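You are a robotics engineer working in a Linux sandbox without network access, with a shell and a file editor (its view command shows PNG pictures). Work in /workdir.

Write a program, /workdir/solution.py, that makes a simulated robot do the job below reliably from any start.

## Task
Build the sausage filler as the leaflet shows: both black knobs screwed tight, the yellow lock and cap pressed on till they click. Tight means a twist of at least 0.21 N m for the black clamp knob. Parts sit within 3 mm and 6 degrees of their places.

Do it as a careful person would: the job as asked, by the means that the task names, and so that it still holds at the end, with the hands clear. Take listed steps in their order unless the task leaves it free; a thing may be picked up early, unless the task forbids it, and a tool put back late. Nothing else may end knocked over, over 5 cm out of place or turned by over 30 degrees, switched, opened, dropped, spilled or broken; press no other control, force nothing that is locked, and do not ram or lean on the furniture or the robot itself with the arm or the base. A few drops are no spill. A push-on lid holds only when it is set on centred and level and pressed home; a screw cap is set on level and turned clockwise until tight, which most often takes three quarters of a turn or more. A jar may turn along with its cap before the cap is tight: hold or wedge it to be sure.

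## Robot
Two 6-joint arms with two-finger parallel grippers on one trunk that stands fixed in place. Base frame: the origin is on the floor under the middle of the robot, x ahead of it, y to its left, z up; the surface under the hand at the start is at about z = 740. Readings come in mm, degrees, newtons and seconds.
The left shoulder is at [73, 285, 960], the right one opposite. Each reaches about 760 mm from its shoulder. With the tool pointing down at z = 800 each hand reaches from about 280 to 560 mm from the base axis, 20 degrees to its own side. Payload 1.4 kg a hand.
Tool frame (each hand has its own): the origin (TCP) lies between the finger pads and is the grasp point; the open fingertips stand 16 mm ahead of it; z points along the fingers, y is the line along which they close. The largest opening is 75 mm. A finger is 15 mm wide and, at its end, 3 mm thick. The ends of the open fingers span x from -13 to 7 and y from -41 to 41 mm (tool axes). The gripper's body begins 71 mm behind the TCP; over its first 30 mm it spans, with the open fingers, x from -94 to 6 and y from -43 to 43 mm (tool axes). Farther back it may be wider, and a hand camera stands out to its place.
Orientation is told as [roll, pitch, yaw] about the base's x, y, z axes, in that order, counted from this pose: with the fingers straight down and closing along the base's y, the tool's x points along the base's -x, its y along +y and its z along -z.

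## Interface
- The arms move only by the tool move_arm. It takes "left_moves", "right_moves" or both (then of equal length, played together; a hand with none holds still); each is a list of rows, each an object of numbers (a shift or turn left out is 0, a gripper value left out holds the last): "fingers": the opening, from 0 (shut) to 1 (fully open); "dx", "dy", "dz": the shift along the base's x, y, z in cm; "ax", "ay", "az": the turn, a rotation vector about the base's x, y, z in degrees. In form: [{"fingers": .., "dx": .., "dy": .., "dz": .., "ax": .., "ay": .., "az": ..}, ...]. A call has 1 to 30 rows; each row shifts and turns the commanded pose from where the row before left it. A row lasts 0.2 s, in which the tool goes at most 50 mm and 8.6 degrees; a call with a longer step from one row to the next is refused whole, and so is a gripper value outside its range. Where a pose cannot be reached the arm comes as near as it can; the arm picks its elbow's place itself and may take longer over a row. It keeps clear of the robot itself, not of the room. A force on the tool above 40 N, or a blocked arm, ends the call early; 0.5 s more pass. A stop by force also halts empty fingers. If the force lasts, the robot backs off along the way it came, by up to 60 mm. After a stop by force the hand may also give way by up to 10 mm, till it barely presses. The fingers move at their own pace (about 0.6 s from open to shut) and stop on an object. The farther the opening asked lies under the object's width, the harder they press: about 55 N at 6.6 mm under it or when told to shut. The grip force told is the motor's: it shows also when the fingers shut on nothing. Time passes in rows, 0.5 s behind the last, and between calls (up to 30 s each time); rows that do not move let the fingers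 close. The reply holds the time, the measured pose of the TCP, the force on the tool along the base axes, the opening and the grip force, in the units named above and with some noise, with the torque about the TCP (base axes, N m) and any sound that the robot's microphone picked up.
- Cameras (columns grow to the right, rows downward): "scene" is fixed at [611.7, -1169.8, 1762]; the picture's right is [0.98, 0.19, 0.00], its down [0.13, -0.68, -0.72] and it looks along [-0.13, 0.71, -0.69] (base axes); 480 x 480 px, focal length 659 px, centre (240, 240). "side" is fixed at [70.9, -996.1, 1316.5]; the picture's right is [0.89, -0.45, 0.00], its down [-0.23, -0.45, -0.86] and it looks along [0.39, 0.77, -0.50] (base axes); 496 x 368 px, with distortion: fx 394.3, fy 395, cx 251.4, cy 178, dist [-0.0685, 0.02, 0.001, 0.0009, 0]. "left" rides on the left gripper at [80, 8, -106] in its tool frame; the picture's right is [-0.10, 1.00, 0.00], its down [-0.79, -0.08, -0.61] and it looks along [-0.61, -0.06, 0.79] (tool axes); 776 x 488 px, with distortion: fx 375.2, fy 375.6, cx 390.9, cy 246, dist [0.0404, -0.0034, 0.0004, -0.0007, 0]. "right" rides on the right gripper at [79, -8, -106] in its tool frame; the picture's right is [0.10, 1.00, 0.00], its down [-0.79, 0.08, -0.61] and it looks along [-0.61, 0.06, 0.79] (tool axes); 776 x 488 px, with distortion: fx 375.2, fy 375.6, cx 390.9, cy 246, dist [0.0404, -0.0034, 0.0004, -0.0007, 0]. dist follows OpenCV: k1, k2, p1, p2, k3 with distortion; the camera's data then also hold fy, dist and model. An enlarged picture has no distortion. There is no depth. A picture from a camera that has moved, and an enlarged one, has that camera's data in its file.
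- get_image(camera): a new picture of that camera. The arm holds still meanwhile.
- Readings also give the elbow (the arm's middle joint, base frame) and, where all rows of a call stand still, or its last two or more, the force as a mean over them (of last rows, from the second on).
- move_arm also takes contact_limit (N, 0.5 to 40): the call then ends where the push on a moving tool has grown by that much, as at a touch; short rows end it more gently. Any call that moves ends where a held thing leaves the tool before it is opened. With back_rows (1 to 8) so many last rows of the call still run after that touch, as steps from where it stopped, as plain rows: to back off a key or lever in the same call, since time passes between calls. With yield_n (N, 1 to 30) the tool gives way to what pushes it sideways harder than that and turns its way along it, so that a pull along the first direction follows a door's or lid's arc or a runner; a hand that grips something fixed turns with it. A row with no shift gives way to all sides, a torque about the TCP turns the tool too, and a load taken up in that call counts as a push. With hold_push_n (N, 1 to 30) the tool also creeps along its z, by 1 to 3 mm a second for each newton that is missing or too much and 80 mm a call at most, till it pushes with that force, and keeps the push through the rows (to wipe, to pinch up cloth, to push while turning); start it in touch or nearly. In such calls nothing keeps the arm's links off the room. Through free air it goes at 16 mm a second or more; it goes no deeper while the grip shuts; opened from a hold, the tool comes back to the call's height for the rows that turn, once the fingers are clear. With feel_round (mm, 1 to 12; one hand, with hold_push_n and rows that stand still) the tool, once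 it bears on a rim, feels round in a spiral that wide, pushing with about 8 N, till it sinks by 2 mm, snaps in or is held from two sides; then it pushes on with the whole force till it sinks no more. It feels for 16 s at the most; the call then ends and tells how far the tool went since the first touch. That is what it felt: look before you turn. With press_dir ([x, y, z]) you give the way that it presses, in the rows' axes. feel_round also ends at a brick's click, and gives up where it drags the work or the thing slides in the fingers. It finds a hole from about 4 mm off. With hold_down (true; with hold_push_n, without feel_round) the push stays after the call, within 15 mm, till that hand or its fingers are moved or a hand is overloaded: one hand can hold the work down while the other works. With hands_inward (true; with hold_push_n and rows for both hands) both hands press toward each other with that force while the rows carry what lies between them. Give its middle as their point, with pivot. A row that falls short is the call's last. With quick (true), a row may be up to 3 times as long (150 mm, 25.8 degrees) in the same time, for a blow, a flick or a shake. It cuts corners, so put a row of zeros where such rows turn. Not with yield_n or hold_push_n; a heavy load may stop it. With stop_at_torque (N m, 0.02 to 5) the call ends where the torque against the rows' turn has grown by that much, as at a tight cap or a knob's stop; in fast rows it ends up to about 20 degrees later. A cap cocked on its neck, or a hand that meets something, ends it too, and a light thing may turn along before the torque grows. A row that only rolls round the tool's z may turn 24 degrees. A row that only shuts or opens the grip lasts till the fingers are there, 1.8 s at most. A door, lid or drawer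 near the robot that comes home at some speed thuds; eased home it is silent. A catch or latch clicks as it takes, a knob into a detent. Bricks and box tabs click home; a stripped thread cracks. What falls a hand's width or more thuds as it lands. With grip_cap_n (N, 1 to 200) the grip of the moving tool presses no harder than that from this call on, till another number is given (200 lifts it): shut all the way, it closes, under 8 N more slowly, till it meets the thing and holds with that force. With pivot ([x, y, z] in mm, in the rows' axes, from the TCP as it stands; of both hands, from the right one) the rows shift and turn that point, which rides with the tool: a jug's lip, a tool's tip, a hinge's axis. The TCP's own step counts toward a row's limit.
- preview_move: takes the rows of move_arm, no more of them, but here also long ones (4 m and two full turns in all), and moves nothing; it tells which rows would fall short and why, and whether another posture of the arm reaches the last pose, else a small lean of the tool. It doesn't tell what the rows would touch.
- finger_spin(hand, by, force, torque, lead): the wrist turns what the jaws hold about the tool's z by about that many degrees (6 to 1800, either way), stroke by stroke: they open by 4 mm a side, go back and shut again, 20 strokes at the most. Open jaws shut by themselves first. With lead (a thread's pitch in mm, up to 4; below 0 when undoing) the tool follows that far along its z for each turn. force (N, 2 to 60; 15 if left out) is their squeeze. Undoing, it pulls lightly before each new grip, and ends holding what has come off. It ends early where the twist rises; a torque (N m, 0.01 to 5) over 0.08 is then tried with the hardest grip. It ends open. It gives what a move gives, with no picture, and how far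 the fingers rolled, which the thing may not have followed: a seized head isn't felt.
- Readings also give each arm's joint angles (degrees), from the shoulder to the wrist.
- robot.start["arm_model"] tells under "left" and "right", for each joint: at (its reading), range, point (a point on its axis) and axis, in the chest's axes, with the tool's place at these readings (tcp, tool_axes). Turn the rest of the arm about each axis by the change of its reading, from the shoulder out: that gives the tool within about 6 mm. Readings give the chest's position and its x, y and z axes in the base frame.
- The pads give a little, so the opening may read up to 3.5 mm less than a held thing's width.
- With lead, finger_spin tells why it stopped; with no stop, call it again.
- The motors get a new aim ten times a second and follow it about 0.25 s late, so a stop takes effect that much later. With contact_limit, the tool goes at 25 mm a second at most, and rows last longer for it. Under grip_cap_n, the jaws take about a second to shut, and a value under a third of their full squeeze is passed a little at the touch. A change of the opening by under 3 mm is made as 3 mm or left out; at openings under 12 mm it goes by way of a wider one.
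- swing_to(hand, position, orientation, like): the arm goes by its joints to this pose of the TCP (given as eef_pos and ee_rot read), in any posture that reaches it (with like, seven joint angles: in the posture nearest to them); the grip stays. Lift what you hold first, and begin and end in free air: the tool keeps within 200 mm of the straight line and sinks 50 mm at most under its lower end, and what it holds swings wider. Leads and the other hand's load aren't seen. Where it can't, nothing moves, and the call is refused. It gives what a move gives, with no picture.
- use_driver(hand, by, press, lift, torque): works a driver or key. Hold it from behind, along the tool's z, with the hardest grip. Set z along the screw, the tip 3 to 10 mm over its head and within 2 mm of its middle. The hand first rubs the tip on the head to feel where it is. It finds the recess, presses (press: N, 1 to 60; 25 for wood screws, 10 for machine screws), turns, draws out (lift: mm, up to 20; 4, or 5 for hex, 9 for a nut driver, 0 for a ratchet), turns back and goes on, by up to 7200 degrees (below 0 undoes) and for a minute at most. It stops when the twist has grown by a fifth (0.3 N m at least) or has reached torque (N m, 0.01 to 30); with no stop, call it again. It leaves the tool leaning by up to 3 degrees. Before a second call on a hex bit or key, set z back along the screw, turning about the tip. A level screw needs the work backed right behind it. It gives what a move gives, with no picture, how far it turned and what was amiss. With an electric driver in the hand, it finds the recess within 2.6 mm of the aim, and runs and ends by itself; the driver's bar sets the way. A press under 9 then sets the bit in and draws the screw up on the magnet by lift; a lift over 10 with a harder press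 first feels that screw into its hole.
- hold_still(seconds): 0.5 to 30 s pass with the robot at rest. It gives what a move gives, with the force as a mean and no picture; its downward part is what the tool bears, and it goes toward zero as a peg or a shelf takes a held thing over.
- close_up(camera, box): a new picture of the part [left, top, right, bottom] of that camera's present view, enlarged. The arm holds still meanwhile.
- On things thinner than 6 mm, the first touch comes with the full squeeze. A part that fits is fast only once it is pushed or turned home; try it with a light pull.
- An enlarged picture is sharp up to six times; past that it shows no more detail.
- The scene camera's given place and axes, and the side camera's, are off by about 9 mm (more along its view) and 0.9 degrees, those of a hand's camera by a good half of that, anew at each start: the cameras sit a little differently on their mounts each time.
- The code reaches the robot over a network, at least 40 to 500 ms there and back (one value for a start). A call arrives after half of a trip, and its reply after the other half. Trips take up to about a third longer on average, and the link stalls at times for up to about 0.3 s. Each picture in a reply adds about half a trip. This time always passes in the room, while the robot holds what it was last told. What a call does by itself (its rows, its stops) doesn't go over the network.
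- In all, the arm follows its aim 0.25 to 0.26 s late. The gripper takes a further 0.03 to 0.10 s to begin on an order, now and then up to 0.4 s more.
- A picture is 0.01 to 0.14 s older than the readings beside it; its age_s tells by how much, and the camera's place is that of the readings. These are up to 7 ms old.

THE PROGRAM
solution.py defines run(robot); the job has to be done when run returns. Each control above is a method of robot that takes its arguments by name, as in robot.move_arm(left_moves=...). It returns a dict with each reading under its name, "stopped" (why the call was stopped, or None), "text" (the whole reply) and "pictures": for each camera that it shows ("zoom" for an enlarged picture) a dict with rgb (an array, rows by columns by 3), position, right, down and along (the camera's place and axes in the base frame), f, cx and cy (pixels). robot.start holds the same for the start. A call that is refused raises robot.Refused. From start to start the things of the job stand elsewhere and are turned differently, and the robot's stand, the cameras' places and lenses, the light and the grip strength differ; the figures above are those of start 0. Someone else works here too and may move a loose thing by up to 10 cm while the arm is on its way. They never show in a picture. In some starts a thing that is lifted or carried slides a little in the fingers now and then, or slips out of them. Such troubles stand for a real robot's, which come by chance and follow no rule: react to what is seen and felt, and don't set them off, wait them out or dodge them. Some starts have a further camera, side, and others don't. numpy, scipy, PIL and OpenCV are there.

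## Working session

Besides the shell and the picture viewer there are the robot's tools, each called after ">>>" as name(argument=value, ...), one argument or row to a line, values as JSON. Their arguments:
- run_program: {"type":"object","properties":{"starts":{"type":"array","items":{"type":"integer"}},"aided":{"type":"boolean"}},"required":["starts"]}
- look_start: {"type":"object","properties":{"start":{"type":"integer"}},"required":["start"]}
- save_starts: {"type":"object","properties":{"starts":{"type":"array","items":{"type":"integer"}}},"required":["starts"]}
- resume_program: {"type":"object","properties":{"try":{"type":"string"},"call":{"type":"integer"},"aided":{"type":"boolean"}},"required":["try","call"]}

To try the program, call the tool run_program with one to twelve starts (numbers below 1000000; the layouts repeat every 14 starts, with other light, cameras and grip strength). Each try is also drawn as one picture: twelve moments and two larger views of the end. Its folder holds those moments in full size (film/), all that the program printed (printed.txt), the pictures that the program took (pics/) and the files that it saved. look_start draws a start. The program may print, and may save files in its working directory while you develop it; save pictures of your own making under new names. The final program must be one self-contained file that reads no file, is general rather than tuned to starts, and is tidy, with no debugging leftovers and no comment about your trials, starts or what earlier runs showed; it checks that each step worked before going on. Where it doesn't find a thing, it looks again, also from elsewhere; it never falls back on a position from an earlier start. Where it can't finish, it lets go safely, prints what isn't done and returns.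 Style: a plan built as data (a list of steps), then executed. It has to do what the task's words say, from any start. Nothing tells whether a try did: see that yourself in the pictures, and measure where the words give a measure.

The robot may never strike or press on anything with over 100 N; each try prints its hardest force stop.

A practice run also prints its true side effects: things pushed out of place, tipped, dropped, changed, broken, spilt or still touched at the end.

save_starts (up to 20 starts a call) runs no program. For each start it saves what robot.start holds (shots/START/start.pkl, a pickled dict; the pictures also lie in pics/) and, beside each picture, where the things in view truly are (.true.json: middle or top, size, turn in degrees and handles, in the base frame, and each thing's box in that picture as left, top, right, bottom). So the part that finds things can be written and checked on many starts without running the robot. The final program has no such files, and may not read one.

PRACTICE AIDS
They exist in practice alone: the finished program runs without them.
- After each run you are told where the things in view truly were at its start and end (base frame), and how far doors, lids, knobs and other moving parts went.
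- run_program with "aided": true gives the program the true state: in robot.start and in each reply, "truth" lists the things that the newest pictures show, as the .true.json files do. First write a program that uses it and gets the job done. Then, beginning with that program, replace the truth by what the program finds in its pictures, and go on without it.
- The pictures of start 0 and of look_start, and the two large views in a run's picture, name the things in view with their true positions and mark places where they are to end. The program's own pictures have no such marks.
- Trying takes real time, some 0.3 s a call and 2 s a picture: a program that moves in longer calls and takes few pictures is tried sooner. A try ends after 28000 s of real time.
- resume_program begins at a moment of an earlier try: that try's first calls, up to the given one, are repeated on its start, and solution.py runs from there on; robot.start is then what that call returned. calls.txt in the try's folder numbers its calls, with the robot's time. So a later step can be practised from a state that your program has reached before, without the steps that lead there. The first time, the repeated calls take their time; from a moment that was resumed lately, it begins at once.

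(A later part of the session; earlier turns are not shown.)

```bash
cd /workdir && wc -l src/*.py && cat build.sh && cat src/a_geometry.py src/b_shapes.py src/c_parts.py
```

```text
   102 src/a_geometry.py
   173 src/b_shapes.py
   249 src/c_parts.py
   242 src/d_vision.py
   229 src/e_arm.py
    95 src/f_calibration.py
    82 src/i_rig.py
   108 src/j_survey.py
   262 src/k_scene.py
   520 src/l_planning.py
   737 src/m_skills.py
    59 src/n_plan.py
  2858 total
#!/bin/bash
# build.sh            -> final program;  build.sh dev/xN.py [try call] -> harness with that experiment
cd /workdir
if [ -z "$1" ]; then cat src/*.py > solution.py; else
  cat src/*.py dev/harness.py $1 > solution.py
  if [ -n "$2" ]; then echo "RESUME = ('$2', $3)" >> solution.py; else echo "RESUME = None" >> solution.py; fi
fi
python3 -m py_compile solution.py && wc -l solution.py
"""Builds the sausage filler of the leaflet with two arms, guided by the hand cameras.

Lengths are in mm and angles in degrees. A pose is a 4 x 4 matrix.
"""
import contextlib
import copy
import functools
import heapq
import itertools
import re
from dataclasses import dataclass, replace

import cv2
import numpy as np
from scipy.optimize import least_squares
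from scipy.sparse.csgraph import dijkstra
from scipy.spatial.transform import Rotation

cv2.setNumThreads(1)

TABLE = 740.0
UP = np.array([0.0, 0.0, 1.0])
FINGERS_DOWN = np.diag([-1.0, 1.0, -1.0, 1.0])
CHANCE = np.random.default_rng(0)


class Setback(Exception):
    """Something did not go as meant; the step may be tried again."""


class Stuck(Setback):
    """No way was found to move a part; the hands are empty."""


# ---------------------------------------------------------------- poses

def pose(rotation=None, position=(0, 0, 0)):
    out = np.eye(4)
    if rotation is not None:
        out[:3, :3] = rotation
    out[:3, 3] = position
    return out


def shift(x=0.0, y=0.0, z=0.0):
    return pose(None, (x, y, z))


def turn(axis, angle):
    """The turn about the x, y or z axis."""
    i, j = {"x": (1, 2), "y": (2, 0), "z": (0, 1)}[axis]
    out = np.eye(4)
    out[i, i] = out[j, j] = np.cos(np.radians(angle))
    out[j, i] = np.sin(np.radians(angle))
    out[i, j] = -out[j, i]
    return out


def inverse(a):
    return pose(a[:3, :3].T, -a[:3, :3].T @ a[:3, 3])


def carry(a, points):
    return np.asarray(points, float) @ a[:3, :3].T + a[:3, 3]


def nudged(a, step):
    """Pose a after a shift and a turn about its own origin, both in the outer axes."""
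    spin = cv2.Rodrigues(np.radians(np.asarray(step[3:], float)))[0]
    return pose(spin @ a[:3, :3], a[:3, 3] + step[:3])


def between(a, b):
    """The step that takes pose a to pose b."""
    spin = Rotation.from_matrix(b[:3, :3] @ a[:3, :3].T).as_rotvec(degrees=True)
    return np.r_[b[:3, 3] - a[:3, 3], spin]


def norm(v):
    return float(np.linalg.norm(v))


def unit(v):
    return v / norm(v)


def wrap(angle, period=360.0):
    return (angle + period / 2) % period - period / 2


def bearing(v):
    return float(np.degrees(np.arctan2(v[1], v[0])))


def lean(a):
    """How far the z axis of a pose is from the vertical."""
    return float(np.degrees(np.arccos(np.clip(a[2, 2], -1, 1))))


def hand_at(position, heading=0.0, tilt=0.0):
    """A tool pose with the camera looking along the heading and the fingers tilted that way."""
    return shift(*position) @ turn("z", heading) @ turn("y", -tilt) @ FINGERS_DOWN
# ---------------------------------------------------------------- solids

def spaced(low, high, step=6.5):
    return np.linspace(low, high, int(np.ceil((high - low) / step)) + 1)


class Block:
    """A convex solid: a box, with corners cut off by further planes (normal, offset)."""

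    def __init__(self, low, high, cuts=()):
        self.low, self.high = np.array(low, float), np.array(high, float)
        planes = [(*n, d) for n, d in zip(np.eye(3), self.high)]
        planes += [(*-n, -d) for n, d in zip(np.eye(3), self.low)]
        planes += [np.array(cut) / norm(cut[:3]) for cut in cuts]
        planes = np.array(planes, float)
        self.normals, self.offsets = planes[:, :3], planes[:, 3]

    def distance(self, points):
        return (points @ self.normals.T - self.offsets).max(-1)

    def skin(self, step=6.5):
        grid = np.stack(np.meshgrid(*map(spaced, self.low, self.high, [step] * 3)), -1).reshape(-1, 3)
        beyond = grid @ self.normals.T - self.offsets
        grid -= np.maximum(beyond.max(1), 0)[:, None] * self.normals[beyond.argmax(1)]
        return grid[np.abs(self.distance(grid)) < 1e-6]

    def hides(self, eye, points):
        rate = (points - eye) @ self.normals.T
        rate[np.abs(rate) < 1e-9] = 1e-9
        t = (self.offsets - self.normals @ eye) / rate
        enter = np.where(rate < 0, t, 0).max(1)
        leave = np.where(rate > 0, t, 1).min(1)
        return (leave - enter) * np.linalg.norm(points - eye, axis=1) > 0.6


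class Tube:
    """A solid or hollow cylinder along z."""

    def __init__(self, radius, bottom, top, bore=0.0, at=(0, 0)):
        self.radius, self.bore, self.at = radius, bore, np.array(at, float)
        self.low = np.r_[self.at - radius, bottom]
        self.high = np.r_[self.at + radius, top]

    def distance(self, points):
        r = np.hypot(points[..., 0] - self.at[0], points[..., 1] - self.at[1])
        side = np.maximum(r - self.radius, self.bore - r) if self.bore else r - self.radius
        return np.maximum(side, np.maximum(self.low[2] - points[..., 2], points[..., 2] - self.high[2]))

    def skin(self):
        hoops = [(r, z) for r in spaced(self.bore, self.radius) for z in spaced(self.low[2], self.high[2])
                 if r in (self.radius, self.bore or None) or z in (self.low[2], self.high[2])]
        return np.vstack([circle(r, z, self.at, int(r) + 3)[:, :3] for r, z in hoops])

    def hides(self, eye, points):
        ray, start = points - eye, eye[:2] - self.at
        a, b = (ray[:, :2] ** 2).sum(1) + 1e-9, ray[:, :2] @ start
        rise = np.where(np.abs(ray[:, 2]) < 1e-9, 1e-9, ray[:, 2])
        ends = np.sort([(self.low[2] - eye[2]) / rise, (self.high[2] - eye[2]) / rise], 0).clip(0, 1)

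        def inside(radius):
            half = np.sqrt(np.maximum(b * b - a * (start @ start - radius ** 2), 0))
            return np.maximum(np.minimum((half - b) / a, ends[1]) - np.maximum((-half - b) / a, ends[0]), 0)

        return (inside(self.radius - 0.1) - inside(self.bore + 0.1)) * np.linalg.norm(ray, axis=1) > 0.6


def line(a, b, count=None, facing=(0, 0, 0)):
    """Points on a straight edge, each with the edge's direction and the side it shows to."""
    a, b = np.array(a, float), np.array(b, float)
    count = count or int(np.clip(norm(b - a) / 3, 4, 24))
    t = np.linspace(0.1, 0.9, count)[:, None]
    return np.c_[a + t * (b - a), np.tile(np.r_[(b - a) / norm(b - a), facing], (count, 1))]


def circle(radius, z, at=(0, 0), count=None):
    a = np.linspace(0, 2 * np.pi, count or int(np.clip(radius * 4, 24, 72)), endpoint=False)
    c, s = np.cos(a), np.sin(a)
    return np.c_[at[0] + radius * c, at[1] + radius * s, z + 0 * a, -s, c, np.zeros((len(a), 4))]


def outline(corners):
    return np.vstack([line(a, b) for a, b in zip(corners, corners[1:] + corners[:1])])


def rectangle(x, y, z):
    return outline([(x, y, z), (-x, y, z), (-x, -y, z), (x, -y, z)])


def uprights(x, y, bottom, top):
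    return np.vstack([line((a, b, bottom), (a, b, top)) for a in (x, -x) for b in (y, -y)])


def slab(x, y, bottom, top):
    return Block((-x, -y, bottom), (x, y, top))


class Shape:
    """Solids, sharp edges and round walls (x, y, bottom, top, lower radius, upper radius)."""

    def __init__(self, solids, edges=(), walls=()):
        self.solids, self.walls = solids, walls
        self.edges = np.vstack(edges) if len(edges) else np.zeros((0, 9))
        self.low = np.min([s.low for s in solids], 0)
        self.high = np.max([s.high for s in solids], 0)
        self.middle, self.reach = (self.low + self.high) / 2, norm(self.high - self.low) / 2

    def skin(self):
        points = np.vstack([s.skin() for s in self.solids])
        return np.random.default_rng(0).permutation(points[self.distance(points) > -0.5])

    def distance(self, points):
        return np.min([s.distance(points) for s in self.solids], 0)

    def hides(self, eye, points):
        return np.any([s.hides(eye, points) for s in self.solids], 0)

    def contours(self, eye):
        """The sharp edges and the outlines of the round walls as seen from the eye."""
        found = [self.edges[((eye - self.edges[:, :3]) * self.edges[:, 6:]).sum(1) >= 0]]
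        for x, y, bottom, top, lower, upper in self.walls:
            away = eye[:2] - (x, y)
            slope = (upper - lower) / (top - bottom)
            ratio = (lower + slope * (eye[2] - bottom)) / max(norm(away), 1e-6)
            if abs(ratio) < 0.95:
                for a in np.arctan2(away[1], away[0]) + np.arccos(ratio) * np.array([1, -1]):
                    c, s = np.cos(a), np.sin(a)
                    found.append(line((x + lower * c, y + lower * s, bottom), (x + upper * c, y + upper * s, top)))
        return np.vstack(found)


class Body:
    """A shape or a camera at a pose; slack is how far (mm, degrees) a fit may move it."""

    def __init__(self, shape, at, slack=None):
        self.shape, self.at, self.slack = shape, at, slack

    def distance(self, points):
        return self.shape.distance(carry(inverse(self.at), points))

    def gaps(self, points, far=75.0):
        """The distances of points, as far as they are not plainly greater than that."""
        gaps = np.full(len(points), far + 15)
        corners = carry(self.at, list(itertools.product(*zip(self.shape.low, self.shape.high))))
        near = np.flatnonzero(np.abs(points[:, 0] - corners[:, 0].mean()) < np.ptp(corners[:, 0]) / 2 + far)
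        near = near[((points[near] > corners.min(0) - far) & (points[near] < corners.max(0) + far)).all(1)]
        if len(near):
            gaps[near] = self.distance(points[near])
        return gaps

    def hides(self, eye, points):
        back = inverse(self.at)
        return self.shape.hides(carry(back, eye), carry(back, points))

    @property
    def middle(self):
        return carry(self.at, self.shape.middle)

    @property
    def skin(self):
        return carry(self.at, self.shape.skin)


class Group(Shape):
    """Bodies that move as one shape."""

    def __init__(self, members):
        self.solids = members
        self.middle, self.reach = members[0].middle, members[0].shape.reach + 50

    def contours(self, eye):
        found = [(body.shape.contours(carry(inverse(body.at), eye)), body.at) for body in self.solids]
        return np.vstack([np.c_[carry(at, edges[:, :3]), edges[:, 3:6] @ at[:3, :3].T] for edges, at in found])


# ---------------------------------------------------------------- the things

ROD_X, ROD_RADIUS, ROD_TOP = 72.1, 3.95, 203.0
CUP_FLOOR, CUP_TOP, SOCKET_TOP = 55.1, 67.0, 59.6
SLOT_BACK, SLOT_FRONT = -56.1, -61.8
NOZZLE_SEAT, LOCK_SEAT = shift(0, -56.5, 34) @ turn("x", 90), shift(0, -58.95, SOCKET_TOP)
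KNOB_SEATS, CAP_SEAT = (shift(ROD_X, 0, 183), shift(-ROD_X, 0, 183)), shift(z=226)


def mirrored(side, low, high):
    xs = sorted((side * low[0], side * high[0]))
    return Block((xs[0], *low[1:]), (xs[1], *high[1:]))


def base_shape(rough=False):
    """The base about its cup's axis, the socket towards -y. The rough one has only the edges that red borders on."""
    solids = [Block((-94.3, -69.3, 5), (94.3, 59.3, 11.4)), Tube(51, 12, CUP_FLOOR), Tube(51, CUP_FLOOR, 65, 45.8),
              Tube(51, 65, CUP_TOP, 47.5), Block((-25.8, SLOT_BACK, 12), (25.8, -44, SOCKET_TOP))]
    edges = [circle(51.05, CUP_TOP), circle(47.5, CUP_TOP), circle(13.8, CUP_FLOOR, count=36),
             line((-18.6, SLOT_BACK, SOCKET_TOP), (18.6, SLOT_BACK, SOCKET_TOP), 10)]
    walls = [(0, 0, 15, 60, 51.05, 51.05)]
    for s in (1, -1):
        solids += [mirrored(s, (18.6, -65.9, 12), (25.8, SLOT_BACK, SOCKET_TOP)),
                   mirrored(s, (12, -65.9, 12), (18.6, SLOT_FRONT, SOCKET_TOP)),
                   Tube(ROD_RADIUS, 12, ROD_TOP - 1, at=(s * ROD_X, 0)),
                   Tube(7.6, 12, 19, at=(s * ROD_X, 0)), Tube(7.6, 164, 171, at=(s * ROD_X, 0))]
        edges += [line((s * x, -65.9, 15), (s * x, -65.9, 50), 10) for x in (25.85, 11.95)]
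        corners = [(11.95, -65.9), (11.95, SLOT_FRONT), (18.6, SLOT_FRONT), (18.6, SLOT_BACK)]
        edges += [line((s * a[0], a[1], SOCKET_TOP), (s * b[0], b[1], SOCKET_TOP)) for a, b in zip(corners, corners[1:])]
        edges.append(circle(2.9, ROD_TOP, (s * ROD_X, 0), 16))
        walls += [(s * ROD_X, 0, 25, 160, ROD_RADIUS, ROD_RADIUS), (s * ROD_X, 0, 175, 202, ROD_RADIUS, ROD_RADIUS)]
    corners = [(-1, -1), (1, -1), (1, 1), (-1, 1)]
    for a, b in zip(corners, corners[1:] + corners[:1]):
        inward = -np.r_[np.add(a, b), 0]
        edges += [line((94.5 * a[0], 64.5 * a[1] - 5.05, z), (94.5 * b[0], 64.5 * b[1] - 5.05, z), 24, facing)
                  for z, facing in ((11.5, inward), (5.0, -inward))]
    return Shape(solids, edges[2:3] + edges[-8:]) if rough else Shape(solids, edges, walls)


def finger_shape():
    """One finger in the tool's axes, its pad on y = 0, as the hand's camera sees its outline."""
    outer = [(6.05, 3.09, 15), (6.4, 7.64, -11.36), (6.96, 25.3, -54.36)]
    lower = [(5.04, 0.07, 16), (-4.76, 0.07, 16), (-17.28, 0.07, 2.03), (-38.97, 1.5, -22.06)]
    edges = [line(a, b, 14) for a, b in zip(outer, outer[1:])] + [line((6.05, 0.3, 16), (6.05, 2, 16))]
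    edges += [line(a, b, 10, (0, -1, 0)) for a, b in zip(lower, lower[1:])]
    return Shape([Block((0, 3, -40), (1, 4, -39))], edges)


def nozzle_shape():
    """The nozzle along z from the back of its flange; y points up."""
    edges = [circle(8.15, 90), circle(6.1, 90)] + [line((x, 17.4, 0), (x, 17.4, 4.8)) for x in (-17.7, 17.7)]
    edges += [rectangle(17.7, 17.3, z) for z in (0, 4.8)]
    solids = [slab(17.5, 17.1, 0.2, 4.6), Tube(10.4, 4.6, 22), Tube(9.2, 22, 46), Tube(8, 46, 90)]
    return Shape(solids, edges, [(0, 0, 4.8, 18, 10.55, 10.55), (0, 0, 18, 73, 10.55, 8.15), (0, 0, 73, 90, 8.15, 8.15)])


def lock_shape():
    edges = [rectangle(20, 6.45, 0), rectangle(20, 6.45, 18.05), rectangle(18, 4.45, 20.05), uprights(20, 6.45, 0, 18),
             rectangle(17.65, 2.5, -6.05), rectangle(16.65, 1.5, -7.05), uprights(17.65, 2.5, -6, 0)]
    return Shape([slab(19.8, 6.25, 0.2, 18), slab(18, 4.45, 18, 19.9), slab(17.45, 2.3, -6.1, 0.2)], edges)


def ring_shape(radius, bore, top, bottom=0.0):
    edges = [circle(r, z) for r in (radius, bore) for z in (bottom, top)]
    walls = [(0, 0, bottom, top, radius, radius)] if top - bottom > 8 else []
    return Shape([Tube(radius - 0.1, bottom, top, bore + 0.1)], edges, walls)


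def seal_shape():
    return Shape([Tube(44.7, 1, 3.2, 28.1), Tube(43.9, 0, 3.9, 28.1)], [circle(44.85, 3.3), circle(45, 1), circle(28, 4), circle(28, 0.1)])


def barrel_shape():
    edges = [circle(45.05, 108.9, count=30), circle(41.95, 110.1), circle(45.05, 1)]
    return Shape([Tube(44.9, 0, 109, 42.05), Tube(44.2, 109, 110, 42.05)], edges, [(0, 0, 3, 107, 45.05, 45.05)])


def piston_shape(whole=True):
    """The piston, or only its spindle's square end and pin."""
    solids = [Tube(6.2, 24, 153), slab(4.25, 4.25, 153, 168), Tube(3.3, 168, 178.5)]
    edges = [circle(2.4, 179.2, count=12), rectangle(4.46, 4.46, 167.9), rectangle(3.46, 3.46, 168.9), uprights(4.46, 4.46, 154, 167.9)]
    walls = [(0, 0, 169, 178, 3.45, 3.45)]
    if whole:
        solids += [Tube(41, 0, 15), Tube(12.2, 15, 24.2)]
        edges += [circle(41.1, 15), circle(41.1, 1.5), circle(12.4, 24.3, count=24)]
        walls.append((0, 0, 27, 150, 6.55, 6.55))
    return Shape(solids, edges, walls)


def bridge_shape():
    edges = [rectangle(88, 21.9, 0), rectangle(88, 21.9, 9.6), uprights(88, 21.9, 0, 9.6), circle(7.64, 9.6)]
    return Shape([slab(87.9, 21.8, 0, 9.5)], edges + [circle(4.67, 9.6, (x, 0)) for x in (-ROD_X, ROD_X)])


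def wheel_shape():
    solids = [Tube(44.3, 0, 12, 35.5), Tube(42.3, 12, 13.9, 35.5), slab(10.7, 10.7, 0, 13.7),
              slab(35.5, 3.3, 2, 7.2), slab(3.3, 35.5, 2, 7.2)]
    edges = [circle(r, z, count=48) for r, z in ((44.4, 2), (44.4, 11.9), (42.4, 14), (35.4, 14), (35.4, 0.3))]
    edges += [rectangle(10.8, 10.8, 13.8), rectangle(4.92, 4.92, 13.8)]
    for angle, y in itertools.product((0, 90, 180, 270), (-3.4, 3.4)):
        edges.append(line(*carry(turn("z", angle), [(10.8, y, 7.3), (35.4, y, 7.3)])))
    return Shape(solids, edges)


def cap_shape():
    return Shape([Tube(8.9, 0, 15), Tube(4, 15, 16.8)], [circle(9, 0), circle(9, 15)], [(0, 0, 0, 15, 9, 9)])


BASE, ROUGH_BASE, SPINDLE_END, FINGER = base_shape(), base_shape(True), piston_shape(False), finger_shape()
SEAL_BOARD = Shape([slab(50, 50, 0, 8)], [rectangle(50, 50, 8)])
BRIDGE_REST = Shape([slab(75, 28, 0, 8)] + [Block((x - 3, -28, 8), (x + 3, 28, 15.8)) for x in (-48, 48)])
LEAFLET = Shape([Block((0, -210, 0), (195, 210, 265), [(-2, 0, 1, 0)])])
BLADE = Shape([Block((-60, -0.6, -11), (7.2, 9, 16.8), [(0, 1, 0.172, 6.5), (-1, 0, 0.92, 20.2)]),
               Block((-96, -0.6, -75), (7.2, 27, -11), [(0, 1, 0.41, 3.9), (-1, 0, 0.92, 20.2)])])
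PALM = Shape([Block((-96, -46, -130), (9, 46, -62))])
HOUSING = Shape([Block((-99, -49, -108), (12, 49, -66)), Block((-84, -40, -225), (-4, 40, -108)),
                 Block((-4, -16, -130), (66, 16, -96)), Block((64, -22, -124), (96, 22, -90), [(0.8, 0, 0.6, 13)])])
STAND = Shape([Block((120, -465, 828), (163, 465, 897))])
PAD = np.array([(6.2, -60), (6.2, 16), (-4.8, 16), (-74.7, -60)])


# ---------------------------------------------------------------- ways to hold them

@dataclass
class Grip:
    """The tool's pose on a part, and the fingers' gap on it and on the way to it.

    A rough grip only moves a part about. A grip that comes in askew turns the part square as the fingers shut.
    """
    tool: np.ndarray
    width: float
    opening: float
    cost: float = 0.0
    rough: bool = False
    skew: np.ndarray = None

    @property
    def approach(self):
        return self.tool if self.skew is None else self.skew @ self.tool


def pinch(point, heading, tilt, depth):
    """The tool's pose with the point in the middle of the pads and the fingertips that far below it."""
    corners = carry(hand_at((0, 0, 0), 0, tilt), np.c_[PAD[:, 0], np.zeros(4), PAD[:, 1]])
    low = int(corners[:, 2].argmin())
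    level = corners[low, 2] + depth
    sides = [np.interp(level, side[:, 2], side[:, 0]) for side in (corners[low::-1], corners[low:])]
    return shift(*point) @ turn("z", heading) @ hand_at((-np.mean(sides), 0, -level), 0, tilt)


TILTS = (-24, -12, 0, 10, 18, 26, 34, 41, 47, 53)


def pinches(points, headings, depth, width, opening, cost=0.0, rough=False, frame=np.eye(4), tilts=TILTS):
    return [Grip(frame @ pinch(point, heading, tilt, depth), width, opening, cost + (abs(tilt - 8) / 35) ** 2, rough)
            for point, heading, tilt in itertools.product(points, headings, tilts)]


def leaning(grips, angle):
    """Rough grips that lean to either side about the lower fingertip, for parts that lie close to something tall."""
    found = []
    for grip, side in itertools.product(grips, (1, -1)):
        tip = grip.tool @ shift(0, side * (grip.width / 2 + 4), 16)
        tool = tip @ turn("x", side * angle) @ inverse(tip) @ grip.tool
        depth = (inverse(grip.tool) @ tool)[2, 3]
        found.append(Grip(grip.tool @ shift(z=depth), grip.width, grip.width + 12, grip.cost + 3, True,
                          tool @ shift(z=-depth) @ inverse(grip.tool)))
    return found


def upright_grips(height, depth, width, opening, lean):
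    grips = pinches([(0, 0, height)], (0,), depth, width, opening)
    return grips + leaning(grips[1:3], lean)


def nozzle_grips():
    """Grips on the tube that keep clear of the flange, and rough ones on the flange's edges."""
    grips, lying, flange = [], turn("x", -90) @ turn("z", -90), slab(17.8, 18, 0, 4.8)
    for along, roll in itertools.product((19, 27, 36, 46), (0, -15, 15, -30, 30)):
        cost = abs(along - 24) / 30 + abs(roll) / 25
        grips += pinches([(along, 0, 0)], (0, 180), 10.5, 20, 38, cost, frame=turn("z", roll) @ lying)
    rim = np.vstack([np.linspace(a, b, 30) for a, b in zip(PAD, PAD[1:])])
    pads = np.vstack([np.insert(rim, 1, y, axis=1) for y in (-12, 12)])
    grips = [grip for grip in grips if flange.distance(carry(grip.tool, pads)).min() > 2.5]
    return grips + pinches([(2.4, 0, 4)], (0, 180), 10, 35.6, 52, 2, True, lying, TILTS + (60,))


def lock_grips():
    lying, tilts = turn("x", -90), (-31, -26, 28, 36, 42, 47, 53)
    ends = pinches([(0, -13, 0)], (90, -90), 5.6, 40, 56, frame=lying, tilts=tilts)
    rough = (pinches([(0, -10, 0)], (90, -90), 5.6, 40, 56, 0.2, True, lying)
             + pinches([(0, -6.5, 0)], (0, 180), 5.6, 27, 44, 0.5, True, lying))
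    return ends + rough + leaning([grip for k, grip in enumerate(rough) if k % len(TILTS) < 3], 9)


def bridge_grips():
    grips = pinches([(x, 0, 5) for x in (0, -15, 15)], (0,), 6.5, 44, 62)
    return grips + [replace(grip, opening=75, cost=grip.cost + abs(skew) / 12, skew=turn("z", skew))
                    for grip in grips[:len(TILTS)] for skew in (-34, -25, -14, 14, 25, 34)]


def spins(count):
    return np.array([turn("z", angle) for angle in np.arange(count) * 360 / count])


@dataclass(eq=False)
class Kind:
    """A kind of part: how it looks, how it lies on the table, which turns leave it the same, how to hold it."""
    name: str
    shape: Shape
    hue: str
    lying: np.ndarray
    yaws: np.ndarray
    symmetry: np.ndarray
    grips: list
    weight: float
    count: int = 1
    perch: float = 0.0

    @property
    def centre(self):
        return self.shape.skin.mean(0)


ROUND, FLAT = spins(24), np.eye(4)
NOZZLE = Kind("nozzle", nozzle_shape(), "white", shift(0, 42, 18.1) @ turn("x", 96.6), spins(30), spins(1),
              nozzle_grips(), 0.3)
LOCK = Kind("yellow lock", lock_shape(), "yellow", shift(0, 6.5, 6.45) @ turn("x", 90), spins(24), spins(2),
            lock_grips(), 0.1)
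RING = Kind("blue ring", seal_shape(), "blue", FLAT, spins(1), ROUND,
            pinches([(0, 36.5, 2), (0, -36.5, 2)], (0,), 4.2, 18, 32), 0.2, perch=14)
BARREL = Kind("barrel", barrel_shape(), "white", FLAT, spins(1), ROUND,
              pinches([(0, 43.5, 101), (0, -43.5, 101)], (0,), 10, 3, 24, tilts=TILTS + (61,)), 2.0)
PISTON = Kind("piston", piston_shape(), "white", FLAT, spins(1), spins(4),
              pinches([(0, 0, 128)], range(0, 90, 15), 14, 13, 56, tilts=TILTS[3:] + (62, 70, 78)), 2.0)
BRIDGE = Kind("red bridge", bridge_shape(), "red", FLAT, spins(48)[:24], spins(2), bridge_grips(), 1.0,
              perch=16)
WASHER = Kind("washer", ring_shape(12, 4.45, 3.9), "white", FLAT, spins(1), ROUND,
              upright_grips(2.2, 2.2, 24, 38, 4.5), 0.0, 2)
KNOB = Kind("black knob", ring_shape(15.05, 4.28, 16.9, 4.1), "black", FLAT, spins(1), ROUND,
            upright_grips(10.5, 7.5, 30, 46, 16), 0.2, 2)
WHEEL = Kind("hand wheel", wheel_shape(), "black", FLAT, spins(24)[:6], spins(4),
             pinches([(0, 0, 11.3)], (0,), 3.6, 21.6, 36)
             + [Grip(turn("z", 45) @ grip.tool, 9, 24, grip.cost + 1.5)
                for grip in pinches([(0, 40, 8), (0, -40, 8)], (0,), 6, 9, 24)], 0.6)
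CAP = Kind("yellow cap", cap_shape(), "yellow", FLAT, spins(1), ROUND, upright_grips(9, 6.5, 18, 34, 16), 0.0)
KINDS = (BRIDGE, RING, WHEEL, BARREL, PISTON, LOCK, KNOB, CAP, NOZZLE, WASHER)
```

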